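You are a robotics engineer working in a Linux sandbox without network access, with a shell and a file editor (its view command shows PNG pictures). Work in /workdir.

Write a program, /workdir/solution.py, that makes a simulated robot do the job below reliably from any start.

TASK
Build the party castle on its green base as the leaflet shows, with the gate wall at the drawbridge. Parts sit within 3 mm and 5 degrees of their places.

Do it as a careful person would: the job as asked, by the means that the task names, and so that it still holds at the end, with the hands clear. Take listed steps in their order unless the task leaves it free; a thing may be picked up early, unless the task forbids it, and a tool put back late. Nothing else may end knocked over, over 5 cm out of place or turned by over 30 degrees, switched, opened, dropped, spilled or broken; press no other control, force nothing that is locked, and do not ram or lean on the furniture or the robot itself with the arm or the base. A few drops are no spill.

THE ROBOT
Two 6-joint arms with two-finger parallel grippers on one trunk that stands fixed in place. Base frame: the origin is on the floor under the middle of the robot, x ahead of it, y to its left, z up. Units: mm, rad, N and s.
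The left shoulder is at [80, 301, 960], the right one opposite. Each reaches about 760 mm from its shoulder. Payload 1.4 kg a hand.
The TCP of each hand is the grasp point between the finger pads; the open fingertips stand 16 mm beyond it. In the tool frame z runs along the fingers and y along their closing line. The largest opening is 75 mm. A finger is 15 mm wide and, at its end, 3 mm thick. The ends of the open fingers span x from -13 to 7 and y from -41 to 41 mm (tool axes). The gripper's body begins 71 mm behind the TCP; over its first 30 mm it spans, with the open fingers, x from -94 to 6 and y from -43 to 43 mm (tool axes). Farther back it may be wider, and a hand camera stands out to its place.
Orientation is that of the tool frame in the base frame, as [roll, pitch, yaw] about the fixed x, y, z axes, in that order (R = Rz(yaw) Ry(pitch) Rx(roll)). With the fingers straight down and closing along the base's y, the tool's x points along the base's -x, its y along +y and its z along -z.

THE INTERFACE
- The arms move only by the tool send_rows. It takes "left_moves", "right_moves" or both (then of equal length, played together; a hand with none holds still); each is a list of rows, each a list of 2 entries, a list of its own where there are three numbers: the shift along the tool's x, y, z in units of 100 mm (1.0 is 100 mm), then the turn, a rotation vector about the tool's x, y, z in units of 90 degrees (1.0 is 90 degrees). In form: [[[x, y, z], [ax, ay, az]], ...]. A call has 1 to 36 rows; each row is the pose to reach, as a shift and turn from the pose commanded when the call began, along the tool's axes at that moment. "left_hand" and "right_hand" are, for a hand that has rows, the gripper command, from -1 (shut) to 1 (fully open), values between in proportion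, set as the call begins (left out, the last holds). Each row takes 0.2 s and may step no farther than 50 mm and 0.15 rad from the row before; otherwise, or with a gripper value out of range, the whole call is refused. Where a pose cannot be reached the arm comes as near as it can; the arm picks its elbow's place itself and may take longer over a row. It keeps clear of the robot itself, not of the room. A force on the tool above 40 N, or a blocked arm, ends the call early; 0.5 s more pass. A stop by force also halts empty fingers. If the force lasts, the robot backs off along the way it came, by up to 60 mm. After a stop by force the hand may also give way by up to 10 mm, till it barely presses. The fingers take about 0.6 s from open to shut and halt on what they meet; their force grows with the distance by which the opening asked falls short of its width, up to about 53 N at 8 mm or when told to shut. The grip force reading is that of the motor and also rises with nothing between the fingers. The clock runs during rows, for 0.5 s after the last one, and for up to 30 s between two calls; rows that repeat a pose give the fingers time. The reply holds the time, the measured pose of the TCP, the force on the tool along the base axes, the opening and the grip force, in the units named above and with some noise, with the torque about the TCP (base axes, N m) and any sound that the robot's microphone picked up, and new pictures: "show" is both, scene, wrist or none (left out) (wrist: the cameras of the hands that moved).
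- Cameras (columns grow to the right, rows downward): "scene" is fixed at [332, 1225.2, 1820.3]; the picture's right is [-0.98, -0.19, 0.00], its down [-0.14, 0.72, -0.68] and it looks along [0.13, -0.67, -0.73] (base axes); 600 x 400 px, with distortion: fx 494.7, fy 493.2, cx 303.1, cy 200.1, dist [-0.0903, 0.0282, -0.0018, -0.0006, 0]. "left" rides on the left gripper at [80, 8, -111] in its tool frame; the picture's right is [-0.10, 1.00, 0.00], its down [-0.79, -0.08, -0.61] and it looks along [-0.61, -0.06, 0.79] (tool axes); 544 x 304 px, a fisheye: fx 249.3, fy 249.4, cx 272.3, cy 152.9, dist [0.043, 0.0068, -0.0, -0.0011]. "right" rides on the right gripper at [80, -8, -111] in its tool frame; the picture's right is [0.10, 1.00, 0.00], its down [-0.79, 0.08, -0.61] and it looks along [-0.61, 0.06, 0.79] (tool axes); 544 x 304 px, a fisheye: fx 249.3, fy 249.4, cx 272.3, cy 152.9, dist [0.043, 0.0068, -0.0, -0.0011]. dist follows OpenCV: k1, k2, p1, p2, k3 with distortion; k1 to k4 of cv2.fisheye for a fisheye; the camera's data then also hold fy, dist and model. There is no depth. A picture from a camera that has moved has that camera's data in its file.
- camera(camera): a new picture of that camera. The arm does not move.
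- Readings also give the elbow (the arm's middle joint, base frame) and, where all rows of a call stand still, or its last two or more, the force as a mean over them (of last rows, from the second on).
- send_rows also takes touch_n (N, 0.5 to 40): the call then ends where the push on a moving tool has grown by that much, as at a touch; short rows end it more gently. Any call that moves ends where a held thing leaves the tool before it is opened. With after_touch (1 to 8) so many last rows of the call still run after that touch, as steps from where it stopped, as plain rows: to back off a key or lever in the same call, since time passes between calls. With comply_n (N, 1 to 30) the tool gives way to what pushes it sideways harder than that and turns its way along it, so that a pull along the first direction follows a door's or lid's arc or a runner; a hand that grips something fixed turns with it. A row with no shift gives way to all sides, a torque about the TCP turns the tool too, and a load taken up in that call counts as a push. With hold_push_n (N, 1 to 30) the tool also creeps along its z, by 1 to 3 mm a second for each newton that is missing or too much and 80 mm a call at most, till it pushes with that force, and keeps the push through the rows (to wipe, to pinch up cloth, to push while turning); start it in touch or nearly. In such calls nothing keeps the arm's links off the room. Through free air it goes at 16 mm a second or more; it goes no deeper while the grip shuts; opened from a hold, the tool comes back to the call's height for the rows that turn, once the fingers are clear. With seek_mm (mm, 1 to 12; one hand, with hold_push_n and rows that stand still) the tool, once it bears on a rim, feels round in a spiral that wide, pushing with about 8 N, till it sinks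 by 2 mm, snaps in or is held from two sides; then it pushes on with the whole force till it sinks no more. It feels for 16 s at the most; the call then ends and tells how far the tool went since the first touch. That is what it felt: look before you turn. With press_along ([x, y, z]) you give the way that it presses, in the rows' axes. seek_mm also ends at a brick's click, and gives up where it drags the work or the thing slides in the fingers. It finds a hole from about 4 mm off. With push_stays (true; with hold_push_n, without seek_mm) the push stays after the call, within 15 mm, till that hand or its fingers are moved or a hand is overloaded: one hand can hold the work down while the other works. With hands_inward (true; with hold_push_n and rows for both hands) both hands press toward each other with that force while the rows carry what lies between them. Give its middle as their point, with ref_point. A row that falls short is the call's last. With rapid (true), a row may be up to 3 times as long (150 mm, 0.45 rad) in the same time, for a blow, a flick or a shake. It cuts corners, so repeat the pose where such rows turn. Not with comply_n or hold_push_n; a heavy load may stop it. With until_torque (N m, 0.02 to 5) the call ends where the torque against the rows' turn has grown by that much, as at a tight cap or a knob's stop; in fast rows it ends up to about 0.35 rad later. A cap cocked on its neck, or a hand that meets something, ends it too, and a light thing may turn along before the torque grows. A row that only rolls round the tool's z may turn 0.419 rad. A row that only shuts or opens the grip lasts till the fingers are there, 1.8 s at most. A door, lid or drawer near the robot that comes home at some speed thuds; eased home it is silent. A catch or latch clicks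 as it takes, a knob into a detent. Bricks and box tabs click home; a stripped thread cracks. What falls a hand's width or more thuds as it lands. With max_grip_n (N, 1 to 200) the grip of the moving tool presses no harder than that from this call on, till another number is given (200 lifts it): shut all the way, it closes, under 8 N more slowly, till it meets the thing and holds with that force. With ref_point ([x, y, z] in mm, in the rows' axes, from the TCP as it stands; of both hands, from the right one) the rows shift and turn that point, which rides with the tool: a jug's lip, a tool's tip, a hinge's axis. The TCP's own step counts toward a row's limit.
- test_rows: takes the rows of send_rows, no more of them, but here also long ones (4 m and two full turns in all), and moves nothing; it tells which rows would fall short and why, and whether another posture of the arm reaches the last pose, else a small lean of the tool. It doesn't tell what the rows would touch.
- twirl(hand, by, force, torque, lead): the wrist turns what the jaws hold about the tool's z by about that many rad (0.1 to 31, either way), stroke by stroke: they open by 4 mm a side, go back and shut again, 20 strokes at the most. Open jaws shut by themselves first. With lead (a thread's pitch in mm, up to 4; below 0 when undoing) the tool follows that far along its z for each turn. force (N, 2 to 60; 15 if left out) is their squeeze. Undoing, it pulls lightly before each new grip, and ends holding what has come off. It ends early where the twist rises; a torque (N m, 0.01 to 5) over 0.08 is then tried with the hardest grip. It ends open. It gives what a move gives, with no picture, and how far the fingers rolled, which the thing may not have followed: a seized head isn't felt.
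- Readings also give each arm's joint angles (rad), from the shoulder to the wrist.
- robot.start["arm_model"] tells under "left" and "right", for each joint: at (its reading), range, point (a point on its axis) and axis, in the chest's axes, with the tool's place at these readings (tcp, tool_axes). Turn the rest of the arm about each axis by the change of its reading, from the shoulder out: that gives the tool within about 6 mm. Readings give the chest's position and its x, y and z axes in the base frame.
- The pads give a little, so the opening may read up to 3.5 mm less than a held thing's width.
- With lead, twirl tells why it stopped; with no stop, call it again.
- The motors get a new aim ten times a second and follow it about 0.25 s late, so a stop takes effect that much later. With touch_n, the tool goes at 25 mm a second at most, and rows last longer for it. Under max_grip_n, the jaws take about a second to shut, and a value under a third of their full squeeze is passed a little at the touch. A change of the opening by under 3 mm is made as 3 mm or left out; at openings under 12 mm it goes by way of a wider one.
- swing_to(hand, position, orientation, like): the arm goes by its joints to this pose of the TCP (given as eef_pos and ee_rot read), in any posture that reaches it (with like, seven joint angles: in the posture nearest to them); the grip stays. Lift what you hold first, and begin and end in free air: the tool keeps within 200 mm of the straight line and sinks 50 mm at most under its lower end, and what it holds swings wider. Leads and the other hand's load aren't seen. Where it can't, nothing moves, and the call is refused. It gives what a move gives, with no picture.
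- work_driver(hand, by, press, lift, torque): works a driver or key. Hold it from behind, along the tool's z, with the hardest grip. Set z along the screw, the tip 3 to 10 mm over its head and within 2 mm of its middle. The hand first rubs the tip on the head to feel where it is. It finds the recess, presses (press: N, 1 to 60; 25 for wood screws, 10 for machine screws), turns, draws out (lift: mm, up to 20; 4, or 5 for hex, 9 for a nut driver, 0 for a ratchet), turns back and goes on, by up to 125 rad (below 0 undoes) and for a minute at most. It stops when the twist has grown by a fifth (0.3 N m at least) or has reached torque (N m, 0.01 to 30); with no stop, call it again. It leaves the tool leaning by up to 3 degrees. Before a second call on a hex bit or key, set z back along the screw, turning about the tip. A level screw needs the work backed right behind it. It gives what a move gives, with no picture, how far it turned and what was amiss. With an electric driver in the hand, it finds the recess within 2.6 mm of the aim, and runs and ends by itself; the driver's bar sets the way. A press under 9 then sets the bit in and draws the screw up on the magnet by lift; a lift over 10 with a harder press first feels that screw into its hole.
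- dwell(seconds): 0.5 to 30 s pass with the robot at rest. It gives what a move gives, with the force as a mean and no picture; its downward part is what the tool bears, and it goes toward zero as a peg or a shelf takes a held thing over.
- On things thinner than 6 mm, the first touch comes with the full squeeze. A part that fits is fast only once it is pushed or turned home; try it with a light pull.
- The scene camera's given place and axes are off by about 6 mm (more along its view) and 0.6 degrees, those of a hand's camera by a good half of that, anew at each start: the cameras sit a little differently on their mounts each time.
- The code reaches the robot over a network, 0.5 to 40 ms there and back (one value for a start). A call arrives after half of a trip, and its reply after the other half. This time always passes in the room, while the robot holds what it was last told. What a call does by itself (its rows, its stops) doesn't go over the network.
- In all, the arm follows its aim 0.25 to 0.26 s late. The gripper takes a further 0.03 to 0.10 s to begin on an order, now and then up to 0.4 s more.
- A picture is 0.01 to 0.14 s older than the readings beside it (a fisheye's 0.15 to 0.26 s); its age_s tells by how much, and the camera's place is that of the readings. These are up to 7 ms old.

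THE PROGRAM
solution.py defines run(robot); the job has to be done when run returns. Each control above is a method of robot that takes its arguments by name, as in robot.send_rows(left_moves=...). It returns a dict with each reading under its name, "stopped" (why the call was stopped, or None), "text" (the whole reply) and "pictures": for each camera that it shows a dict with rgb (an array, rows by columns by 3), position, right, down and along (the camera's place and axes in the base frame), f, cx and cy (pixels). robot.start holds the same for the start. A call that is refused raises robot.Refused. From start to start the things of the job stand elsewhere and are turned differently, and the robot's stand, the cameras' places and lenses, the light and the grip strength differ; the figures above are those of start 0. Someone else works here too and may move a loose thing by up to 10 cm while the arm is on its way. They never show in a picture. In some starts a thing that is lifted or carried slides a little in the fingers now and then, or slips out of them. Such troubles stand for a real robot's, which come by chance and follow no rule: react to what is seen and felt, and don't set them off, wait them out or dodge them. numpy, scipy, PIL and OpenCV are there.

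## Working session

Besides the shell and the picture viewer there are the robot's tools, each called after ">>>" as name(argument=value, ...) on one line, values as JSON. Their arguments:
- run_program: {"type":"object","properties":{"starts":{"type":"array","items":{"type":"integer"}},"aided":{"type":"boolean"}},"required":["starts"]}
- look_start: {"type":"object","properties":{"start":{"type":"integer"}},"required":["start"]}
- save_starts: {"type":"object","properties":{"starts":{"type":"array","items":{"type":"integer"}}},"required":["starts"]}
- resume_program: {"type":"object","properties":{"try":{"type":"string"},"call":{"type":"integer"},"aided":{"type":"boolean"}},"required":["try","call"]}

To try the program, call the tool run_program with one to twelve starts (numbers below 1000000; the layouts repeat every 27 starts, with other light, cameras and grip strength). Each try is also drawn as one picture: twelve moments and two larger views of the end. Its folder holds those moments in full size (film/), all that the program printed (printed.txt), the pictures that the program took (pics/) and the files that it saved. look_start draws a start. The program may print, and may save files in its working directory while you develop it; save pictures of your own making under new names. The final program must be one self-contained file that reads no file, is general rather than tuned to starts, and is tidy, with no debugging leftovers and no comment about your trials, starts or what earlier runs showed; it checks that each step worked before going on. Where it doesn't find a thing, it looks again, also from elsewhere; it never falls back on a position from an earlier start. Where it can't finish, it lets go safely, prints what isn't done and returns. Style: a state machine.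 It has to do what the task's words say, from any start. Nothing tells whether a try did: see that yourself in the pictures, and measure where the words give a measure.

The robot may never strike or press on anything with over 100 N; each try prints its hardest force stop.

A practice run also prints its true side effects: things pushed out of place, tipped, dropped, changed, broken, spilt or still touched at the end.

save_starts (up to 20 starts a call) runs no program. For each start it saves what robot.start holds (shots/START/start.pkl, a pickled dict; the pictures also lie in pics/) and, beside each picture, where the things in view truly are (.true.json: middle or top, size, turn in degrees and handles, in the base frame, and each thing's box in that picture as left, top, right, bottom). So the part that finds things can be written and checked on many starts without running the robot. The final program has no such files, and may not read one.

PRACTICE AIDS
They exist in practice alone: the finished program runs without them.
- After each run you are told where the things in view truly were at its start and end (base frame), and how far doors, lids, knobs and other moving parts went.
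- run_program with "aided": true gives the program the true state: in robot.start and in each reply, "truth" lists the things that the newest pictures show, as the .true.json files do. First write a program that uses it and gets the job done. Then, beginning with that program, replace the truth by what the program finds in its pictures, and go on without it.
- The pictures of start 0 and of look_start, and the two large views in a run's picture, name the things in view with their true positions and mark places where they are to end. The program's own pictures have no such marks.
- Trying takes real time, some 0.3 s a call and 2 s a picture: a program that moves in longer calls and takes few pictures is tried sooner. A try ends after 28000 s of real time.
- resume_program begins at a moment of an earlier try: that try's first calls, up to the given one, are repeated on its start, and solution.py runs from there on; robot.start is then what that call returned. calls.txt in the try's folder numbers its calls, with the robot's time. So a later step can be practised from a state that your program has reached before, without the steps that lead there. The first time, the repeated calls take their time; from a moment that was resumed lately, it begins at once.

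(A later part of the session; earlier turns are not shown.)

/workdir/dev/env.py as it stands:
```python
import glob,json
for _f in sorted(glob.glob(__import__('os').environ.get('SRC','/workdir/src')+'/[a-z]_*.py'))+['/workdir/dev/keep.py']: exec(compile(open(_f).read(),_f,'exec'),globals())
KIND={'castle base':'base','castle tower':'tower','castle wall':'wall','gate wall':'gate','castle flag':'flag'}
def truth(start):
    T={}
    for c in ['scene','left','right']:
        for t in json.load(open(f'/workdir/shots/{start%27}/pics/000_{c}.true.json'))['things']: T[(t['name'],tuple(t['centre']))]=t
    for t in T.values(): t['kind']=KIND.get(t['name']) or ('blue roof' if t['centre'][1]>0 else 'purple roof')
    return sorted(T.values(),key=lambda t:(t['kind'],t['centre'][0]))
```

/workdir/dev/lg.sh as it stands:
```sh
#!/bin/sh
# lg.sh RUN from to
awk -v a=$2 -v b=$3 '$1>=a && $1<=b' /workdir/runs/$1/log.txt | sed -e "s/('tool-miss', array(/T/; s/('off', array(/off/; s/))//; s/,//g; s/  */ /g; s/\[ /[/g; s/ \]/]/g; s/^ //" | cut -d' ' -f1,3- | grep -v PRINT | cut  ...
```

```bash
cd /workdir && cat src/y_workshop.py
```

```text
# ---------------------------------------------------------------- the robot at its table

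KIT = collections.Counter(slot.kind for step in STEPS for slot in step)
LOW = Body(np.eye(4), Shape([box((170, 1500), (-1500, 1500), (600, 852))]))  # where things not yet seen may stand
FAR = Body(np.eye(4), Shape([box((560, 1500), (-1500, 1500), (600, 1500))]))
ASIDE = Body(np.eye(4), Shape([box((-500, 250), (690, 1500), (600, 1090))]))  # where a chair may stand before the table
# The wall behind the table and the furniture beyond its right end, in the frame of the rack.
BEYOND = Shape([box((450, 1500), (-1500, 1500), (-100, 800)), box((170, 1500), (-1500, -242), (-100, 800))])
SURVEY = [(260, 300), (260, 560), (440, 600), (450, 330), (640, 590), (650, 360), (560, 470), (330, 440),
          (270, -180), (280, -400), (460, -420), (460, -200), (650, -350), (620, -160), (370, -300)]
FAINT = 0.45  # the least share of its edges that a thing has to show to count as found
CAMERA_DOUBT = spread(3, 0.7)
HOLD_DOUBT, SLIDE_DOUBT = spread([1.5, 0.3, 1.5], [0.6, 2.5, 0.6]), spread([3, 0.5, 3], [1.2, 5, 1.2])
FLAG_HOLD_DOUBT = spread([1.5, 0.8, 1.5], [1.0, 2.5, 2.0])  # a flag can turn on its pole between the pads
IN_PLACE = spread([0.5, 0.5, 0.3], [0.6, 0.6, 1.5])
FLAG_LEAN = frame(Z * FLAG_DEPTH / 2) @ turn(Y, 3.4 * DEG) @ frame(-Z * FLAG_DEPTH / 2)  # its pennant tips it in its hole


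def turned_weight(weight, pose):
    """A weight matrix given along a pose's axes, along the outer axes."""
    axes = np.kron(np.eye(2), pose[:3, :3])
    return axes @ weight @ axes.T


class Workshop:
    """Both arms, what is known of the things round them, and the moves and looks that every step is made of."""

    def __init__(self, robot):
        self.arms = [Arm(robot, side) for side in SIDES]
        self.arms[0].other, self.arms[1].other = self.arms[::-1]
        self.chance = np.random.default_rng(0)
        self.base = None
        self.parts = []
        self.placed = {}  # the part in each slot that is filled
        self.fixtures = []
        self.fences = [LOW, FAR, ASIDE]

    # ---- what is where

    def things(self):
        held = [arm.load for arm in self.arms]
        return [thing for thing in [self.base, *self.parts] if thing and thing not in held]

    def free_arms(self):
        return [arm for arm in self.arms if not arm.load]

    def loose(self):
        return [part for part in self.things()[1:] if part not in self.placed.values()]

    def missing(self):
        return KIT - collections.Counter(part.kind for part in self.parts)

    def obstacles(self, without=None):
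        lowered = [Body(shifted(fixture.pose, -Z * TOUCH), fixture.shape) for fixture in self.fixtures]
        return [TABLE_TOP, *self.fences, *lowered, *(thing for thing in self.things() if thing is not without)]

    def fence_in(self):
        """Fences off the room round the table, as what has been found on it shows where that stands."""
        fixtures = {fixture.kind: fixture.pose for fixture in self.fixtures}
        edge = min(body.corners[:, 1].min() for body in self.things() + self.fixtures)
        front = min(body.corners[:, 0].min() for body in [self.base, *self.fixtures]) - 80
        rack = fixtures.get("rack", standing(390, edge + 215, TABLE))
        self.fences = [Body(standing(*rack[:3, 3], wrap(yaw_of(rack), math.pi)), BEYOND), Body(frame(X * (front - 250)), ASIDE.shape)]
        if "leaflet" not in fixtures:
            self.fences.append(Body(frame(X * 120), FAR.shape))

    def ground(self, points, margin=0.0):
        """The height of the table, board or base under each point; with a margin, points near an edge count as beyond it."""
        heights = np.full(len(points), TABLE)
        for body in [self.base, *(fixture for fixture in self.fixtures if fixture.kind in HOLDERS)]:
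            half = body.shape.solids[0].corners.max(0)[:2]
            inside = (abs(apply(inverse(body.pose), points)[:, :2]) < half - margin).all(1)
            heights[inside] = BASE_TOP if body is self.base else TABLE + BOARD_HEIGHT
        return heights

    def straighten(self, part):
        """Takes the small errors out of a loose part's pose that show in how it rests."""
        axes, doubt = ((part.pose @ inverse(FLAG_LEAN))[:3, :3], 12) if part.kind == "flag" else (part.pose[:3, :3], 5)
        nearest = axes[:, abs(axes[2]).argmax()] * np.sign(axes[2, abs(axes[2]).argmax()])
        if nearest[2] > math.cos(doubt * DEG):
            middle = np.mean(LOOKS[part.kind].corners, 0)
            part.pose = nudge(part.pose @ frame(middle), np.concatenate([np.zeros(3), cross(nearest, Z)])) @ frame(-middle)
        corners = part.corners
        part.pose = shifted(part.pose, Z * np.clip((self.ground(corners, 5) - corners[:, 2]).max(), 0, 6))

    def seat(self, slot):
        """Where a part has to go, as the parts that are to hold it stand."""
        pose = self.base.pose @ slot.pose
        if not slot.supports:
            return pose
        mouth, spots, moved = pose[:3, 3] + Z * slot.depth, [], []
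        for support in slot.supports:
            due = self.base.pose @ support.pose
            spots.append(mouth + 0.73 * (due[:3, 3] - mouth) * [1, 1, 0])
            moved.append(apply(self.placed[support].pose @ inverse(due), spots[-1]))
        twist = cross(unit(spots[-1] - spots[0]), unit(moved[-1] - moved[0])) * Z
        return nudge(pose, np.concatenate([np.mean(moved, 0) - np.mean(spots, 0), twist]))

    def blocked(self, slot, part):
        """Whether another loose part is in a part's way into a slot."""
        skin = apply(self.seat(slot), part_balls(part.shape)[..., :3].reshape(-1, 3))
        return any(other.distance(skin + Z * rise).min() < 0 for other in self.loose() if other is not part for rise in (0, slot.depth))

    def free_rests(self, part):
        """Poses in which a part could be set down on flat, free spots, the roomiest spot first."""
        grid = np.array(list(itertools.product(np.arange(200.0, 640, 15), np.arange(-480.0, 640, 15), [TABLE])))
        outline = ConvexHull(np.vstack([body.corners for body in self.fixtures + self.things()])[:, :2]).equations
        grid = grid[(grid[:, :2] @ outline[:, :2].T + outline[:, 2]).max(1) < -40]
        grid[:, 2] = self.ground(grid)
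        flat = np.all([self.ground(grid + offset) == grid[:, 2] for offset in circle(42, 0, 12)], 0)
        grid = grid[flat & (grid[:, 2] < BASE_TOP)]
        room = np.min([body.distance(grid + Z * 16) for body in self.things() + self.fences if body is not part]
                      + [np.where(height > 12, np.inf, height) for height in (body.distance(grid + Z * 16) + 6 for body in self.fixtures)], 0)
        merit = np.minimum(room, 110) - 0.25 * np.min([abs(norm((grid - hub(sign))[:, :2]) - 390) for sign in SIDES.values()], 0)
        merit[room < 48] = -np.inf
        while len(grid) and np.isfinite(merit.max()):
            spot = grid[merit.argmax()]
            merit[norm(grid - spot) < 60] = -np.inf
            rests = [resting(part.kind, lean) for lean, _ in HANDLING[part.kind].rests]
            poses = [standing(*spot, yaw * DEG) @ shifted(rest, -apply(rest, part.shape.centre) * [1, 1, 0])
                     for rest, (_, yaw) in zip(rests, HANDLING[part.kind].rests)]
            skin = part_balls(part.shape)[..., :3].reshape(-1, 3)
            yield [pose for pose in poses if min(body.distance(apply(pose, skin) + Z * 10).min()
                                                 for body in self.obstacles(part)) > 9]

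    # ---- moving

    def space(self, arm, more=()):
        """Everything that an arm has to keep clear of as things stand."""
        other = arm.other.bodies() + ([arm.other.load] if arm.other.load else [])
        return Space(arm, [*self.obstacles(), *other, *more], arm.opening, arm.load and Body(arm.hold, arm.load.shape))

    def try_move(self, arm, posture):
        """Takes an arm to a posture, if that is within its reach and there is a free way."""
        if arm.calibration.leeway(posture) < -0.1:
            return False
        if arm.adrift:
            arm.synchronise()
        found = route(self.space(arm), arm.joints, posture, self.chance)
        if found:
            arm.follow(found[0], np.clip(10 + found[1], 14, 44))
            arm.adrift |= (abs(arm.aim - arm.read) > 3 * DRAG).any()
        return bool(found)

    def move(self, arm, posture):
        if not self.try_move(arm, posture):
            raise Trouble(f"no free way for the {arm.side} arm")

    def rise(self, arm):
        """Lifts a hand straight up, as far as it needs to come free with what it holds."""
        tools, postures = arm.within_reach(shifted(arm.tool, Z * 128))
        best = self.space(arm).clearance(postures, 9.0).argmax()
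        if best:
            arm.line(tools[best], 12)

    def back_off(self, arm):
        """Draws the fingers away from a part, half upward and half back; at the limit of its reach, in the way that is left."""
        tool = arm.tool
        goals = [backed_off(tool, BACK_OFF), shifted(tool, Z * BACK_OFF), tool @ frame(-Z * BACK_OFF)]
        tools = max((arm.within_reach(goal)[0] for goal in goals), key=lambda tools: min(len(tools), 10))
        if len(tools) > 1:
            arm.line(tools[-1], 14)

    def park(self, arm):
        """Takes an arm to its place at the side; if it is hemmed in, the other arm gives way first."""
        if stride(arm.parked, arm.joints) > 30:
            if not self.try_move(arm, arm.parked):
                self.rise(arm)
                self.try_move(arm.other, arm.other.parked)
                self.move(arm, arm.parked)
            arm.synchronise()

    # ---- looking

    def vantages(self, arm, points, distances, cost, more=()):
        """Free postures that have the points in the picture, in the order of cost(postures, eyes)."""
        postures, eyes = lookouts(arm, np.mean(points, 0), *distances, self.chance)
        space, order, room = self.space(arm, more), np.argsort(cost(postures, eyes)), ROOMY + 20 * bool(more)
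        for first in range(0, len(order), 40):
            batch = postures[order[first:first + 40]]
            for posture in batch[space.clearance(batch, room) >= room]:
                if arm.camera(posture).unhidden(points, () if more else arm.other.bodies()).mean() > 0.85:
                    yield posture

    def look_from(self, arm, postures):
        """A picture from the first of some postures that the arm can get to, in a list; or an empty list."""
        for posture in itertools.islice(postures, 3):
            if self.try_move(arm, posture):
                return [arm.look()]
        return []

    def look_down(self, arm, spot, radius, distances):
        """A picture of a spot from as steeply above as the arm conveniently can."""
        return self.look_from(arm, self.vantages(arm, np.add(circle(radius, 0, 8), spot), distances, lambda postures, eyes: (
            0.25 * stride(postures, arm.joints) + 400 * np.arccos(unit(eyes - spot)[:, 2]))))

    def find_base(self):
        for (x, y), arm in itertools.product([(440, 55), (520, 150), (360, -50), (400, 200), (520, -80)], self.free_arms()):
            views = self.look_down(arm, (x, y, BASE_TOP), 150, (400, 470))
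            pose = spot_base(views[0]) if views else None
            self.park(arm)
            if pose is not None:
                return pose
        return None

    def base_views(self, arm, count):
        """Pictures of the base and what stands on it, from postures as unlike one another as can be."""
        taken, views = [arm.joints], []
        top = max(thing.corners[:, 2].max() for thing in [self.base, *self.placed.values()]) - BASE_TOP
        rim = apply(self.base.pose, circle(90, 0.3 * top, 8) + circle(90, top, 8))
        for _ in range(count):
            views += self.look_from(arm, self.vantages(arm, rim, np.add((170, 380), top / 2), lambda postures, eyes: (
                0.2 * stride(postures, taken[-1]) - np.min([stride(postures, earlier) for earlier in taken], 0))))
            taken.append(arm.joints)
        self.park(arm)
        return views

    def flag_views(self, arm, flag):
        """Pictures slantwise onto either face of a flag's pennant, which show best where that points."""
        middle, views = apply(flag.pose, (14, 0, FLAG_HEIGHT - 14)), []

        def awkwardness(side, postures, eyes):
            ahead, aside, up = (unit(eyes - middle) @ flag.pose[:3, :3]).T
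            return 0.1 * stride(postures, arm.joints) + 600 * abs(aside - side / 2) + 200 * np.maximum(0, -ahead) - 100 * up

        self.park(arm.other)
        for side in (-1, 1):
            views += self.look_from(arm, self.vantages(arm, np.add(circle(45, 0, 8), middle), (170, 270),
                                                       functools.partial(awkwardness, side)))
        return views

    def calibrate(self):
        """Finds where each camera sits from its view of the fingers, and each arm's errors from views of the base.
        Returns the pictures, if enough of them agree."""
        views = []
        for arm in self.arms:
            own = self.base_views(arm, 12)
            first, fingers = own[0], Body(np.eye(4), hand_shape(round(arm.opening)))
            screens = first.screens
            for view in own:
                view.pose, view.screens, view.gripper = arm.given_mount, [], Body(frame((0, 0, -1000)), fingers.shape)
            fit(own[:8], [fingers], [Belief(first, spread(3, 0.35))]
                + [Belief(view, spread(0.001, 0.001), np.eye(4), first) for view in own[1:8]], reaches=(12, 8, 4, 2, 1.5))
            arm.calibration.mount = first.pose
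            for view in own:
                view.screens, view.gripper = screens, arm.gripper()
            views += own
        for reaches in ((25, 15, 8, 4, 2, 1.5), (12, 8, 4, 2, 1.5), (8, 4, 2, 1.5)):
            fixes = []
            for view in views:
                view.pose = view.arm.calibration.camera(view.read, view.strain)
                sightings, covariances = fit([view], [self.base], [Belief(view, spread(15, 4))], reaches=reaches)
                count, share = agreement(sightings, self.base)
                if count > 150 and share > 0.7:
                    fixes.append(base_fix(view.arm.calibration, view, self.base, covariances[view]))
            if not fixes:
                return []
            misses = calibrate([arm.calibration for arm in self.arms], fixes, self.base)
        for view in views:
            view.pose = view.arm.calibration.camera(view.read, view.strain)
        agreed = [sum(miss < 8 for fix, miss in zip(fixes, misses) if fix.calibration is arm.calibration) for arm in self.arms]
        return views if min(agreed) >= 7 else []

    def survey(self, spots):
        """Pictures of spots on the table, each by the arm on its side."""
        views = []
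        for arm in self.arms:
            own = [(x, y, TABLE + 40) for x, y in spots if (y - 40) * arm.sign > 0]
            if own:
                self.park(arm.other)
                arm.grip(0, 1, max_grip_n=10)
            for spot in own:
                views += self.look_down(arm, spot, 80, (270, 400))
        return views

    def recognise(self, views):
        """Adds the parts and fixtures that are not yet known and that the pictures show: first the parts that show clearly."""
        kinds = ("leaflet", "gate", "rack", "wall", "blue roof", "purple roof", "tower", "flag", "stand")
        for least, kind in itertools.product((0.62, FAINT), kinds):
            known = self.things() + self.fixtures
            if kind in FIXTURES and not any(fixture.kind == kind for fixture in self.fixtures):
                self.fixtures += search(kind, 1, views, known, FAINT)
            elif self.missing()[kind]:
                self.parts += search(kind, self.missing()[kind], views, known, least)
        for part in self.loose():
            self.straighten(part)

    def confirm(self, thing, views, belief, reaches=(16, 10, 5, 2.5, 1.5), least=0.3):
        """Fits a thing to pictures, as the last of them has it. It keeps its pose if it is not there, or (None) if
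        they can't tell."""
        before, earlier = thing.pose, [copy.copy(view) for view in views[:-1]]
        beliefs = [belief] + [Belief(view, spread(1.5, 0.3)) for view in earlier]
        sightings = fit(earlier + views[-1:], [thing], beliefs, self.things() + self.fixtures, reaches)[0]
        verdict = shown(sightings[-1:], thing, least)
        if not verdict:
            thing.pose = before
        return verdict

    def best_fit(self, part, starts, views, weight, enough):
        """Puts a part where it fits the pictures best: where it is thought to be, or else near one of some other poses.
        Returns the share of its edges that are found there; the search ends where that is `enough`."""
        fits, expected = [], part.pose
        for part.pose in [expected, *starts]:
            sightings = fit(views, [part], [Belief(part, weight)], self.things(), (8, 4, 2, 1.5))[0]
            count, total = sum(each.agreeing() for each in sightings), sum(len(each.points) for each in sightings)
            surprise = 10 * bool(fits) + np.minimum(20, norm(difference(part.pose, expected).reshape(2, 3)) / (1, DEG)).sum()
            fits.append((1.8 * count - 0.8 * total - surprise, part.pose, count / max(1, total)))
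            if agreement(sightings[-1:], part)[1] > enough:
                break
        _, part.pose, share = max(fits, key=lambda entry: entry[0])
        return share

    def find_slide(self, arm, views):
        """Looks for the held part wherever it may have slid to since it was taken."""
        tool = arm.load.pose @ inverse(arm.hold)
        closing, pads = tool[:3, 1], tool @ frame(Z * 6)
        starts = [shifted(pads @ turn(Y, angle * DEG) @ frame(-Z * 6) @ arm.first_hold, distance * (closing * closing[2] - Z))
                  for angle in (0, -10, 10, -20, 20) for distance in (0, 7, -7, 14, 21, 28, 35, 42)]
        self.best_fit(arm.load, starts, views, turned_weight(SLIDE_DOUBT, tool), 0.72)

    def find_twist(self, slot, flag, views):
        """Looks for a flag in its roof whichever way its pennant may point, and notes how it stands."""
        seat = self.seat(slot)
        flag.pose, *starts = (standing(*seat[:3, 3], yaw_of(flag.pose) + angle * DEG) @ FLAG_LEAN
                              for angle in sorted(range(-180, 180, 12), key=abs))
        share = self.best_fit(flag, starts, views, spread(0.7, [1.5, 1.5, 6]), 0.85)
        flag.stance = inverse(self.base.pose) @ flag.pose
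        return share

    def gone(self, view):
        """The loose things that a picture should show and doesn't."""
        absent = []
        for part in self.loose() + [self.base] * (not self.placed):
            pose, middle = part.pose, np.mean(LOOKS[part.kind].corners, 0)
            if norm(part.centre - view.pose[:3, 3]) < 420 and view.shows(part.corners).mean() > 0.6:
                verdict = self.confirm(part, [view], Belief(part, spread(5, 4)))
                if verdict is False or norm(apply(part.pose, middle) - apply(pose, middle)) > 14:
                    absent.append(part)
                part.pose = pose
        return absent

    def castle_beliefs(self, views):
        """What is known of the cameras, the base and the parts on it before they are fitted to pictures."""
        base = self.base
        return ([Belief(view, CAMERA_DOUBT) for view in views] + [Belief(base, spread([2, 2, 0.05], [0.05, 0.05, 0.7]))]
                + [Belief(part, IN_PLACE, part.stance, base) for part in self.placed.values()])

    def fit_castle(self, views, part=None, belief=None):
        """Fits the cameras and the castle to pictures, and then a part too if its belief is given; returns the sightings."""
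        built, beliefs = [self.base, *self.placed.values()], self.castle_beliefs(views)
        others = [*self.things(), *self.fixtures, *([part] if part else [])]
        if belief:
            return fit(views, built + [part], beliefs + [belief], others, (6, 3, 2, 1.5))[0]
        return fit(views, built, beliefs, others, (16, 8, 4, 2))[0]

    def check_castle(self, views, part=None):
        """Fits the cameras and the castle to pictures; returns the pieces of it that they should show and don't."""
        sightings = self.fit_castle(views, part)
        unsure = [(slot, flag) for slot, flag in self.placed.items() if slot in FLAGS and shown(sightings, flag) is False]
        for slot, flag in unsure:
            self.find_twist(slot, flag, views)
        if unsure:
            sightings = self.fit_castle(views, part)
        return [body for body in [self.base, *self.placed.values()] if shown(sightings, body) is False]
```

```bash
cd /workdir && python3 dev/ov.py 059_start306 632 633 641 642 -s 3 -c 330 -n 4 && dev/lg.sh 059_start306 600 670 200 | head -70
```

```text
602 castle base 6:17/26:37 [0.1 0.1 0.] part 76:83/47:49 cam 0.9 1.1 off [0.1 -0.2 0.6 -0.1 -0. -75.] true [10 5 0] L0
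603 grip 72.0 -> 71.9 F [2.7 2.4 1.1]
604 CHECK_PLACE
606 castle base 5:14/24:35 [-0.1 0.2 0.] part 91:92/87:94 cam 1.1 1.7 off [0.2 -0.1 -0.2 0.1 0.7 1.8] true [10 5 0] L0
606 CHOOSE
606 -> back left flag [565 258 769] left pinch [2. 0. 50.] tilt 33 in part 30 skew 16 open 41.0 rest None cpu 2
606 APPROACH
611 GRASP
611 confirm flag True [-1.9 0.1 0.2 0.1 -0.3 1.1] 41:90 T[24.4 -108. 149.9 -19.3 -13.1 -0.9] true [-53 4 0] L4 Y0
613 confirm flag True [1.6 -2.3 0.8 -0.5 0.7 -0.5] 73:107/102:108 T[-5.5 -17.2 51.6 -0.4 -0.9 0.9] true [-55 6 -1] L4 Y1
615 confirm flag True [-0.9 0.6 -0.7 0. -0.2 0.2] 68:105/101:108/101:110 T[-1.1 -6.3 18.1 -0.1 0.5 -0.1] true [-54 6 -1] L4 Y1
617 confirm flag True [0.4 1.1 -0.9 0.3 -0.1 0.2] 70:105/100:108/102:110/92:109 T[0.9 -1.7 4.8 -0.5 -0.2 -0.2] true [-54 5 0] L4 Y0
623 trim F [1.7 -1.4 -3.2]
624 grip 0 -> 4.0 F [7. -1.8 0.]
626 grip 0 -> 4.0 F [0.5 0. -1.5] sag 2.1
626 CHOOSE
626 CARRY
628 POST_OBSERVER
631 LINE_UP
633 castle base 0:0/108:129 [0.2 0.5 -0.1] part 46:50/54:55 cam 1.7 1.7 true [-14 244 -193] L4 Y-161
634 shake_to F [-0.6 -0.3 0.2]
636 castle base 0:0/108:129 [0. 0.3 0.] part 44:49/55:57 cam 1.9 1.8 true [-14 244 -168] L4 Y-160
636 miss [-0.83 2.75 3.73 -1.19 -0.62] h 10.8 hold [-2.3 -0.1 -3.3 -0.6 6.9 1.]
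637 shake_to F [-5.5 2.8 -2.3]
639 castle base 0:0/107:129 [0. 0. -0.] part 44:49/49:55 cam 1.9 2.0 true [-16 243 -166] L4 Y-160
639 miss [1.01 1.95 0.24 -0.65 -0.2] h 10.0 hold [-2.2 -0.1 -3.3 -0.6 7. 1.5]
640 shake [5 6]
642 castle base 0:0/109:130 [-0.2 -0.1 -0.] part 47:49/52:54 cam 2.2 1.9 true [-15 245 -167] L4 Y-160
642 miss [0.21 -0.05 -0.35 -0.49 -0.69] h 10.8 hold [-2.2 -0. -3.5 -0.6 6.8 1.7]
644 dip F [-7. 3.4 -1.]
646 castle base 0:0/108:135 [0.1 0. 0.] part 36:39/44:49 cam 3.4 2.9 off [-0.6 -0.8 18.1 -0. -0.2 -0.3] true [-14 245 -153] L4 Y-160
646 PUSH_HOME
649 castle base 0:0/108:130 [0.3 -0.5 0.1] part 23:26/36:49 cam 2.3 2.4 off [-0.9 -2.4 11.6 -1.8 0. -0.2] true [-14 246 -146] L4 Y-160
652 castle base 0:0/109:128 [0.4 -0.5 0.] part 25:27/33:41 cam 2.4 2.6 off [-0.9 -2.1 10.9 -3.6 1.1 1.4] true [-15 245 -145] L4 Y-162
655 castle base 0:0/110:134 [1.4 -0.8 0.2] part 27:28/33:35 cam 2.6 3.7 off [-0.2 -0.8 11.2 -1.7 -1.4 0.1] true [-19 248 -146] L4 Y-161
655 TROUBLE the back left flag sticks 
655 RECOVER
658 CHOOSE
658 CARRY
659 POST_OBSERVER
662 TRULY MOVED tower roof [532. 21. 766.]
662 LINE_UP
664 ABSENT back left roof 0:66/2:92 [0. -0. 0. 0. 0. -0.] true [54 136 0] L0
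664 TROUBLE the castle is not as it was 
664 RECOVER
666 CHOOSE
666 INSPECT
```

```bash
cd /workdir && cat src/g_driver.py && sed -n 1,120p src/j_planning.py
```

```text
# ---------------------------------------------------------------- driving an arm

DRAG = np.array([7.5, 21.0, 15.0, 13.0, 11.5, 11.5]) * 1e-3  # how far a moving joint trails its aim
DROOP = np.array([0.0, 3.0, 4.0, 0.0, 0.0, 0.0]) * 1e-3  # how far it hangs beyond its aim in the mean
SWING = np.array([9.5, 0.0, 17.0, -17.0, 17.0, 15.0]) * 1e-3  # the size of the swings that shake a joint loose
SCATTER = np.array([1.8, 0.0, 3.5, 2.0, 1.3, 1.4]) * 1e-3  # how far from its aim a shaken joint comes to rest
SHOULDER, WIND = np.eye(6)[1], 0.026  # the joint that lowers the hand, and the lead with which it just moves
ROW_LIMIT, ROW_SHIFT, ROW_TURN = 36, 48.0, 0.14


class Trouble(Exception):
    """A step did not work, and things may no longer be where they were."""


class Arm:
    """One arm with its gripper and camera. Postures are true joint angles unless they are named `read` or `aim`."""

    def __init__(self, robot, side):
        self.robot, self.side, self.sign = robot, side, SIDES[side]
        self.note(robot.start)
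        self.aim = self.read
        self.adrift = True  # whether the robot may be commanded to another pose than that of the aim
        self.picture = robot.start["pictures"][side]
        self.casts = [colour_cast(self.picture)]
        self.given_mount = inverse(forward(self.sign, self.read)) @ camera_pose(self.picture)
        self.calibration = Calibration(self.sign, self.given_mount)
        self.parked = backward(self.sign, frame((250, 390 * self.sign, 1020), tool_axes(0.4 * self.sign, 0.1)))
        self.other = None  # the other arm
        self.load = None  # the part in the fingers
        self.hold = self.first_hold = None  # its pose in the tool frame, now and when it was taken
        self.release = None  # the opening at which to let it go

    def note(self, reply):
        axes = Rotation.from_euler("xyz", reply[self.side + "_ee_rot"]).as_matrix()
        self.read = backward(self.sign, frame(reply[self.side + "_eef_pos"], axes))
        self.opening = min(max(reply[self.side + "_grip_width"], 0.0), FULL_OPENING)
        self.force = np.array(reply[self.side + "_contact_force"])

    @property
    def strain(self):
        return np.clip(self.aim - self.read, -2.5 * DRAG, 2.5 * DRAG)

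    @property
    def joints(self):
        return self.calibration.true_joints(self.read, self.strain)

    @property
    def tool(self):
        return self.calibration.forward(self.joints)

    def bodies(self, joints=None, opening=None):
        """The arm as it stands, or as it would in another posture, for what it obstructs and hides."""
        joints = self.joints if joints is None else joints
        tool = self.calibration.forward(joints)
        places = apply(self.calibration.root, links(self.sign, joints)[1])
        return [Body(tool, hand_shape(round(self.opening if opening is None else opening))), Body(tool, wrist_shape(self.sign)),
                *(limb(start, end, radius) for start, end, radius in zip(places, places[1:], LIMB_RADII))]

    def synchronise(self):
        """Makes the pose that the robot is commanded to known, by commanding the one it stands at."""
        tool = forward(self.sign, self.read)
        with contextlib.suppress(self.robot.Refused):
            reply = self.robot.swing_to(hand=self.side, position=tool[:3, 3].tolist(),
                                        orientation=Rotation.from_matrix(tool[:3, :3]).as_euler("xyz").tolist())
            self.aim, self.adrift = self.read, bool(reply["stopped"])
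            self.note(reply)

    def send(self, aims, opening=None, **options):
        """Plays motor aims as rows, filling in more where a step is too long."""
        rows, last = [], self.aim
        for aim in aims:
            step = difference(forward(self.sign, aim), forward(self.sign, last))
            count = math.ceil(max(1.0, 1.04 * norm(step[:3]) / ROW_SHIFT, 1.04 * norm(step[3:]) / ROW_TURN))
            rows += [last + (aim - last) * (k + 1) / count for k in range(count)]
            last = aim
        if opening is not None:
            options[self.side + "_hand"] = float(np.clip(2 * opening / FULL_OPENING - 1, -1, 1))
        for first in range(0, len(rows), ROW_LIMIT):
            batch = np.array(rows[first:first + ROW_LIMIT])
            steps = inverse(forward(self.sign, self.aim)) @ forward(self.sign, batch)
            moves = [[(step[:3, 3] / 100).tolist(), (rotvec(step[:3, :3]) / (math.pi / 2)).tolist()] for step in steps]
            reply = self.robot.send_rows(**{self.side + "_moves": moves}, **options)
            self.note(reply)
            fault = reply["stopped"] or next((line for line in reply["text"].splitlines() if "out of reach" in line), None)
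            self.aim = self.read if fault else batch[-1]
            if self.load:
                self.load.pose = self.tool @ self.hold
            if fault:
                self.adrift = True
                raise Trouble(fault)

    def aim_for(self, joints, way=0.0):
        """The motor aims that bring the joints to these angles when they come moving in this way (-1 to 1 each)."""
        return joints - self.calibration.bias(joints) - DROOP + DRAG * way

    def follow(self, path, pace):
        """Goes along a path at `pace` mm a row (one value, or one for each posture), leading each joint by its drag."""
        gone = travel(self.sign, path)
        pace = np.minimum(pace, 12 + 0.9 * np.minimum(gone, gone[-1] - gone))
        times = np.concatenate([[0], np.cumsum(np.diff(gone) * 2 / (pace[1:] + pace[:-1]))])
        moments = np.linspace(0, times[-1], math.ceil(times[-1]) + 1)
        rows = np.stack([np.interp(moments, times, angles) for angles in path.T], -1)
        ways = np.clip(np.diff(rows, axis=0) / 6e-4, -1, 1)
        aims = list(self.aim_for(rows[1:], ways))
        self.send(aims + aims[-1:] * 2 + [self.aim_for(rows[-1], 0.6 * ways[-1])])

    def within_reach(self, tool, count=17):
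        """Tool poses on the straight way to a pose and their postures, as far along it as the arm can get."""
        start, step = self.tool, difference(tool, self.tool)
        tools = np.array([nudge(start, step * share) for share in np.linspace(0, 1, count)])
        postures = np.vstack([self.joints, self.calibration.backward(tools[1:])])
        leeways = self.calibration.leeway(postures)
        reached = np.cumprod(leeways > min(-0.1, leeways[0] - 0.01)).sum()
        return tools[:reached], postures[:reached]

    def line(self, tool, pace):
        """Takes the tool straight to a pose."""
        path = self.within_reach(tool, 9)[1]
        if len(path) < 9:
            raise Trouble("a straight move is out of reach")
        self.follow(path, pace)

    def trim(self, tool):
        """Edges the joints that are off toward a pose nearby."""
        goal = self.calibration.backward(tool)
        for _ in range(6):
            miss = np.nan_to_num(goal - self.joints)
            off, way = abs(miss) > [0.0022, 0.002, 0.0025, 0.004, 0.005, 0.01], np.sign(miss)
            if not off.any():
                break
            lead = np.maximum(way * (self.aim + DROOP - self.read), 0.6 * DRAG) + np.clip(0.8 * abs(miss), 0.003, 0.015)
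            aim = np.where(off, self.read - DROOP + way * np.minimum(lead, 2.5 * DRAG), self.aim)
            self.send([(self.aim + aim) / 2, aim, aim])

    def shake_to(self, joints):
        """Comes to a posture from above, with the other joints swinging ever less about it, so that they end unstrained."""
        centre = self.aim_for(joints)
        leads = [-0.03 - WIND] * 3 + list(np.linspace(WIND - 0.03, WIND, 7))
        self.send([centre + SWING * size * (-1) ** (k + 1) + SHOULDER * lead
                   for k, (size, lead) in enumerate(zip(np.linspace(2.4, 0.5, 10), leads))]
                  + [centre + SHOULDER * WIND, centre + SHOULDER * WIND / 2])

    def shake(self, centre, chosen):
        """Shakes only the chosen joints to new aims; friction holds the others."""
        centre = np.where(chosen, centre, self.aim)
        self.send([centre + SWING * chosen * size * (-1) ** (k + 1) for k, size in enumerate(np.linspace(1.9, 0.6, 16))]
                  + [centre] * 2)

    def dip(self, angle):
        """Lowers the hand by the shoulder alone, and presses a little if it doesn't get there."""
        goal, start = self.read[1] + angle, self.aim + SHOULDER * (self.read - DROOP - self.aim)
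        self.send([start + SHOULDER * (WIND + angle * share) for share in (0.25, 0.5, 0.75, 1, 1)])
        for _ in range(3):
            if goal - self.read[1] > 0.0025:
                self.send([self.aim + SHOULDER * min(goal - self.read[1], 0.008)] * 2)

    def slopes(self):
        """How the held part's pose changes with each joint's angle."""
        poses = self.calibration.forward(self.joints + 1e-4 * np.vstack([np.zeros(6), np.eye(6)])) @ self.hold
        return np.array([difference(pose, poses[0]) for pose in poses[1:]]).T * 1e4

    def dipped(self, height):
        """The angle of the dip that brings the held part to a height, and the part's pose then."""
        angle, rate, back = 0.0, self.slopes()[2, 1], inverse(self.tool) @ self.load.pose
        for _ in range(4):
            pose = self.calibration.forward(self.joints + SHOULDER * angle) @ back
            angle += (height - pose[2, 3]) / rate
        return angle, pose

    def grip(self, opening, rows=4, **options):
        self.send([self.aim] * rows, opening, **options)

    def gripper(self):
        """The hand as its own camera has it."""
        return Body(inverse(self.calibration.mount), hand_shape(round(self.opening)))

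    def camera(self, joints):
        return Camera(self.picture, self.calibration.forward(joints) @ self.calibration.mount, self.gripper(), TRUNK)

    def look(self):
        self.picture = self.robot.camera(camera=self.side)["pictures"][self.side]
        if self.picture["along"][2] < -0.3:  # in a level view the table's glow tints the gripper
            self.casts.append(colour_cast(self.picture))
        view = View(self.picture, self.calibration.camera(self.read, self.strain), self.gripper(), TRUNK + self.other.bodies(),
                    np.median(self.casts, 0))
        view.arm, view.read, view.strain = self, self.read, self.strain
        return view


def finest_step(slopes, miss, play):
    """Which of the light joints to shake, and by how much, so that the least is left of a miss when the shoulder has dipped.
    Each joint that is shaken adds its scatter. None if they can't make up for the miss."""
    plans = []
    for swing, pitch, roll, twist in list(itertools.product((False, True), repeat=4))[1:]:
        chosen = np.array([swing, False, False, pitch, roll, twist])
        used = slopes * (chosen + SHOULDER)
        step = np.linalg.solve(used.T @ used + 4 * np.eye(6), -used.T @ miss)
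        left = used @ step + miss
        plans.append((left @ left + ((used * SCATTER) ** 2).sum(), abs(left).max(), chosen, step * chosen))
    usable = [plan for plan in plans if plan[1] < 0.75 * play and abs(plan[3]).max() < 0.04]
    return min(usable, key=lambda plan: plan[0])[2:] if usable else (None, None)


# ---------------------------------------------------------------- grasps and plans

SNUG = 3.5  # the least clearance of a hand at a grasp unless there is no other way, in mm
WIDE = 24.0  # the clearance that a hand likes to keep from the castle while it takes a part
BACK_OFF, LIFT, HOVER = 55.0, 34.0, 14.0
FLAG_DEPTH = 21.0

# A way to hold a part: the tool's pose and the point between the pads in the part's frame, the part's width there,
# how much wider the fingers are to open, and how little it is liked.
Grasp = collections.namedtuple("Grasp", "tool pinch width spare cost")


def grasp(pinch, pad, axes, width, spare, cost):
    return Grasp(frame(pinch, axes) @ frame(np.negative(pad)), np.array(pinch, float), width, spare, cost)


def tower_grasps():
    return [grasp((0, 0, height), (-5, 0, 2), tool_axes(0.0, tilt * DEG), 2 * TOWER_HALF, 26,
                  min(((tilt - 20) / 40) ** 2, 5 + abs(tilt) / 60) + abs(72 - height) / 25)
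            for height in (84, 72, 56, 42, 28) for tilt in np.arange(-150, 151, 7.5)]


def wall_grasps(height):
    faces = [grasp((x, 0, height - depth), (-3, 0, 7), tool_axes(0.0, tilt * DEG), WALL_THICK, 26,
                   ((tilt - 20) / 40) ** 2 + abs(x) / 25 + (26 - depth) / 16)
             for depth in (13, 26) for x in (-42, -28, -14, 0, 14, 28, 42) for tilt in np.arange(-60, 91, 7.5)]
    flat = rotation(X * math.pi / 2)
    edges = [grasp((x, 0, height / 2), (6 * np.sign(tilt), 0, 14.5), flat @ tool_axes(0.0, tilt * DEG), height, 13, 8)
             for x in (-30, 30) for tilt in (-30, -15, 0, 15, 30, 45)]
    return faces + edges * (height < FULL_OPENING - 8)


def roof_grasps():
    return [grasp((0, 0, 2.5 + 6 * (abs(math.cos(tilt)) + abs(math.sin(tilt)))), (0, 0, 10), tool_axes(0.0, tilt),
                  2 * ROOF_RADIUS, 21, ((tilt / DEG - 15) / 40) ** 2) for tilt in np.arange(-150, 151, 7.5) * DEG]


def flag_grasps():
    return [grasp((2, 0, 50), (-2, 0, 7), tool_axes(heading, tilt * DEG), 2 * POLE_RADIUS, 24, ((tilt - 20) / 40) ** 2)
            for heading in (0.0, math.pi) for tilt in np.arange(-45, 91, 7.5)]


def skews(axis, most, step, price):
    """Turns by which the fingers may stand askew to a part, which then turns into line as they shut; with their costs."""
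    return [(rotation(axis * sign * angle * DEG), price * (angle / most) ** 1.5 + 0.5, angle * DEG)
            for angle in np.arange(step, most + 1, step) for sign in (-1, 1)]


class Handling:
    """How a kind of part may be gripped and put down, and how exactly it has to be brought to its place."""

    def __init__(self, grasps, symmetry, askew, force, play, levers, rests, regrasp, makeshifts=()):
        """`levers` tell how many mm of the play a rad of lean and a rad of turn use up. `rests` are the leans and turns
        in which it may be set down, and `regrasp` is the cost of that. `makeshifts` are the ways to let it go before
        it is home, each as its lean, its turn, how far it still has to slide, and the cost of that."""
        self.grasps, self.force, self.play, self.rests, self.regrasp = grasps, force, play, rests, regrasp
        self.sturdy = regrasp < 20  # whether it can be set down anywhere without risk
        self.weights = np.array([1, 1, 1, levers[0], levers[0], levers[1]])
        self.tools = np.array([each.tool for each in grasps])
        self.pinches = np.array([each.pinch for each in grasps])
        self.costs = np.array([each.cost for each in grasps])
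        self.openings = np.array([each.width + each.spare for each in grasps])
        self.releases = np.minimum(self.openings, [each.width + 18 for each in grasps])
        self.symmetries = np.array([turn(Z, k * 2 * math.pi / symmetry) for k in range(symmetry)])
        self.skews = [(np.eye(3), 0.0, 0.0), *askew]
        self.makeshifts = [(0, 0, 0, 0.0), *makeshifts]


WALL_MAKESHIFTS = [(0, 0, short, short / 5) for short in (8, 16, 24, 32)] + [
    (sign * lean, 0, short, 5 + 1.5 * lean) for lean, short in ((3, 40), (6, 62), (9, 72)) for sign in (-1, 1)]
FLAG_MAKESHIFTS = [(sign * lean, 0, 0, 1 + lean / 2) for lean in (3, 6) for sign in (-1, 1)] + [
    (0, sign * angle, 0, 6 + angle / 8) for angle in (20, 40, 60) for sign in (-1, 1)]
TOWER_SKEWS = skews(Z, 24, 12, 3) + skews(X, 30, 10, 4)
TOWER_SKEWS += [(first @ second, 4 + cost + more, max(angle, other)) for first, cost, angle in skews(Z, 24, 12, 3)
                for second, more, other in skews(X, 30, 15, 4)]
RACK_PLAY = 5 * DEG  # a wall that is taken more askew than this wedges in its rack
WALL_SKEWS = [(twist, cost + (30 if angle > RACK_PLAY else 4), angle) for twist, cost, angle in skews(X, 24, 4, 14)]
SHORT_GRIPS = [(0, 0.0), (12, 3.0)]  # how far the fingers may stop short on a tower, and the cost of that
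UPRIGHT = [(0, yaw) for yaw in range(0, 360, 45)]
ROOF_HANDLING = Handling(roof_grasps(), 24, [], 25, 0.8, (15, 0), UPRIGHT[:1], 12)
HANDLING = {
    "tower": Handling(tower_grasps(), 4, TOWER_SKEWS, 30, 0.55, (14, 22),
                      [(0, yaw) for yaw in (0, 30, 60)] + [(90, yaw) for yaw in range(0, 360, 30)], 12),
    "wall": Handling(wall_grasps(WALL_HEIGHT), 2, WALL_SKEWS, 25, 0.7, (28, 53), UPRIGHT[:4], 60, WALL_MAKESHIFTS),
    "gate": Handling(wall_grasps(GATE_HEIGHT), 2, WALL_SKEWS, 25, 0.7, (28, 53), UPRIGHT[:4], 60, WALL_MAKESHIFTS),
    "blue roof": ROOF_HANDLING, "purple roof": ROOF_HANDLING,
    "flag": Handling(flag_grasps(), 1, skews(Z, 56, 8, 5), 20, 0.6, (12, 7), UPRIGHT, np.inf, FLAG_MAKESHIFTS),
}


class Slot:
    """A place in the castle: the part's pose in the base's frame, how far above that it enters its socket,
    grooves or hole, and the places whose parts hold it."""

    def __init__(self, name, kind, pose, depth, supports=()):
        self.name, self.kind, self.pose, self.depth, self.supports = name, kind, pose, depth, supports


CORNERS = ("front left", "front right", "back right", "back left")
TOWER_TOP = TOWER_HEIGHT - SOCKET_DEPTH
TOWERS = [Slot(f"{name} tower", "tower", standing(x, y, -SOCKET_DEPTH), SOCKET_DEPTH) for name, (x, y) in zip(CORNERS, SOCKETS)]
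WALLS = [Slot(name, kind, standing(*np.add(SOCKETS[i - 1], SOCKETS[i]) / 2, 0, (i + 1) % 2 * math.pi / 2), TOWER_TOP,
              (TOWERS[i - 1], TOWERS[i]))
         for i, (name, kind) in enumerate([("left wall", "wall"), ("gate", "gate"), ("right wall", "wall"), ("back wall", "wall")])]
ROOFS = [Slot(f"{name} roof", f"{colour} roof", shifted(tower.pose, Z * TOWER_HEIGHT), PEG_HEIGHT, (tower,))
         for name, tower, colour in zip(CORNERS, TOWERS, ("purple", "blue", "purple", "blue"))]
FLAGS = [Slot(f"{name} flag", "flag", shifted(roof.pose, Z * (ROOF_HEIGHT - FLAG_DEPTH)), FLAG_DEPTH, (roof,))
         for name, roof in zip(CORNERS, ROOFS)]
STEPS = [TOWERS, [WALLS[0], *WALLS[2:]], [WALLS[1]], ROOFS, FLAGS]

# A way to let go of a part: its pose then, the heights above that to come down through, and the cost.
Way = collections.namedtuple("Way", "pose rises cost")


def slot_ways(base, slot):
    for lean, twist, short, cost in HANDLING[slot.kind].makeshifts:
        mouth = base.pose @ slot.pose @ standing(0, 0, slot.depth, twist * DEG)
        top = slot.depth - short + HOVER
```

View /workdir/viz/a.png

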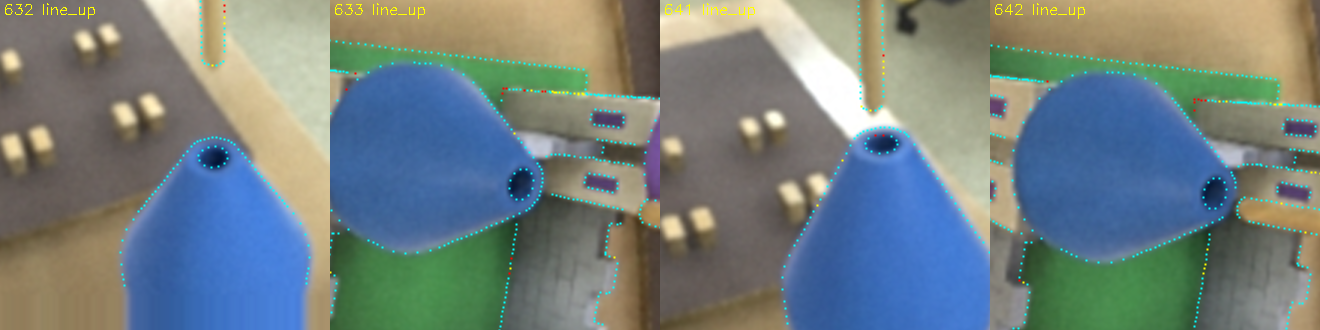

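```bash
cd /workdir && python3 dev/ov.py 059_start306 645 646 648 649 651 652 654 655 -s 2 -c 400 -n 4 && sed -n 640,660p runs/059_start306/calls.txt | cut -c1-200
```

```text
640 1036.0 s send_rows
641 1036.0 s camera
642 1036.1 s camera
643 1038.1 s send_rows
644 1039.0 s send_rows
645 1039.0 s camera
646 1039.1 s camera
647 1041.4 s send_rows
648 1041.4 s camera
649 1041.5 s camera
650 1043.5 s send_rows
651 1043.5 s camera
652 1043.5 s camera
653 1045.7 s send_rows
654 1045.8 s camera
655 1045.8 s camera
656 1047.6 s send_rows
657 1055.2 s send_rows
658 1057.0 s send_rows
659 1058.6 s send_rows
660 1059.3 s send_rows
```

View /workdir/viz/a.png

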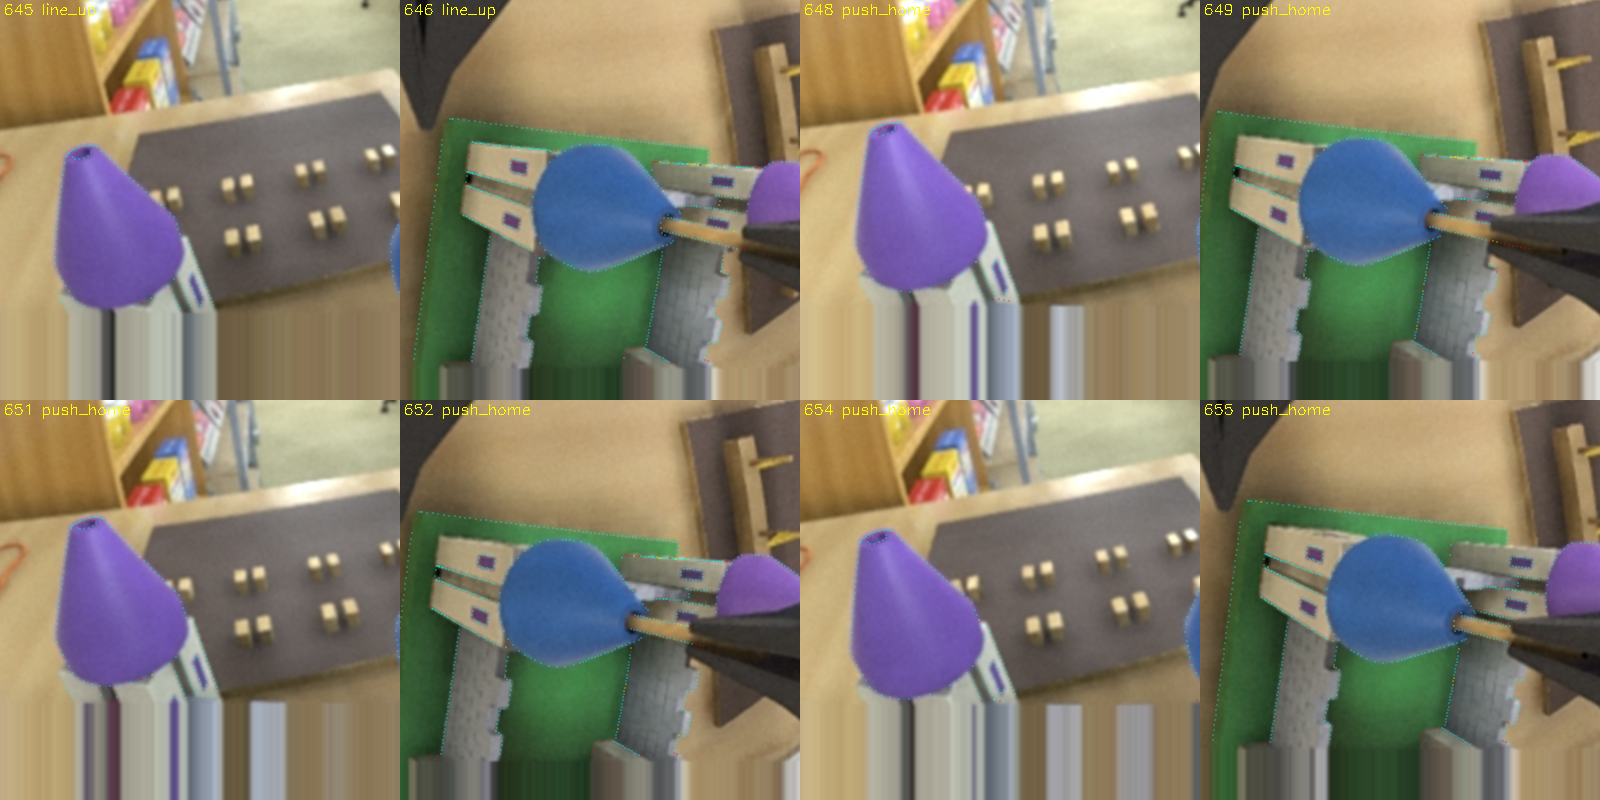

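```bash
cd /workdir && cat dev/replay.py | head -70 && cat dev/t90.py && ls runs/059_start306 | grep ck_ | tr '\n' ' '
```

```text
exec(open('/workdir/dev/env.py').read())
import re
class Run:
    def __init__(s,name):
        s.r=r='/workdir/runs/'+name
        pics=sorted((p for p in glob.glob(r+'/pics/*.png') if not os.path.basename(p).startswith('000_')),key=lambda p:int(os.path.basename(p).split('_')[0]))
        calls=[int(l.split()[0]) for l in open(r+'/calls.txt') if l.split()[-1]=='camera']; s.M=dict(zip(calls[::-1],pics[::-1]))
        s.log=[l for l in open(r+'/log.txt').read().splitlines() if l.split() and l.split()[0].isdigit()]; s.cks=sorted(int(re.findall(r'ck_(\d+)',p)[0]) for p in glob.glob(r+'/ck_*.pkl'))
    def ck(s,n): return take(f'{s.r}/ck_{n}.pkl')
    def marks(s,word): return [int(l.split()[0]) for l in s.log if l.split()[2:3]==[word]]
    @functools.lru_cache(None)
    def cast(s,side):
        P=[p for n,p in s.M.items() if n<200 and side in os.path.basename(p) and json.load(open(p[:-3]+'json'))['along'][2]<-.3]
        return np.median([colour_cast({'rgb':cv2.imread(p)[:,:,::-1]}) for p in P],0)
    def view(s,n,b,own=False):
        p=s.M[n]; a=b.arms['right' in os.path.basename(p)]; d=json.load(open(p[:-3]+'json')); d['rgb']=cv2.imread(p)[:,:,::-1]
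        a.read=a.aim=backward(a.sign,camera_pose(d)@inverse(a.given_mount)); a.picture=d
        v=View(d,a.calibration.camera(a.read,a.strain),a.gripper(),TRUNK+a.other.bodies(),colour_cast(d) if own else s.cast(a.side)); v.arm,v.read,v.strain,v.number=a,a.read,a.strain,n
        return v
exec(open('/workdir/dev/replay.py').read())
R=Run(sys.argv[1])
for n in map(int,sys.argv[2:]):
    b=R.ck(n)
    for a in b.arms:
        print(n,b.state,a.side,'tool',np.int32(a.tool[:3,3]),'z',np.round(a.tool[:3,2],2),'read',np.round(a.read,2),'F',a.force,'load',a.load and (a.load.kind,np.int32(a.load.centre)), 'elbow',np.int32(links(a.sign,a.read)[1][1]))
    print('  base',np.int32(b.base.centre),[(s.name) for s in b.placed])
ck_119.pkl ck_147.pkl ck_162.pkl ck_193.pkl ck_209.pkl ck_234.pkl ck_249.pkl ck_286.pkl ck_306.pkl ck_334.pkl ck_348.pkl ck_371.pkl ck_391.pkl ck_413.pkl ck_427.pkl ck_449.pkl ck_469.pkl ck_494.pkl ck_514.pkl ck_536.pkl ck_551.pkl ck_573.pkl ck_587.pkl ck_606.pkl ck_626.pkl ck_655.pkl ck_658.pkl ck_664.pkl ck_666.pkl ck_678.pkl ck_683.pkl ck_695.pkl ck_705.pkl ck_715.pkl ck_98.pkl 
```

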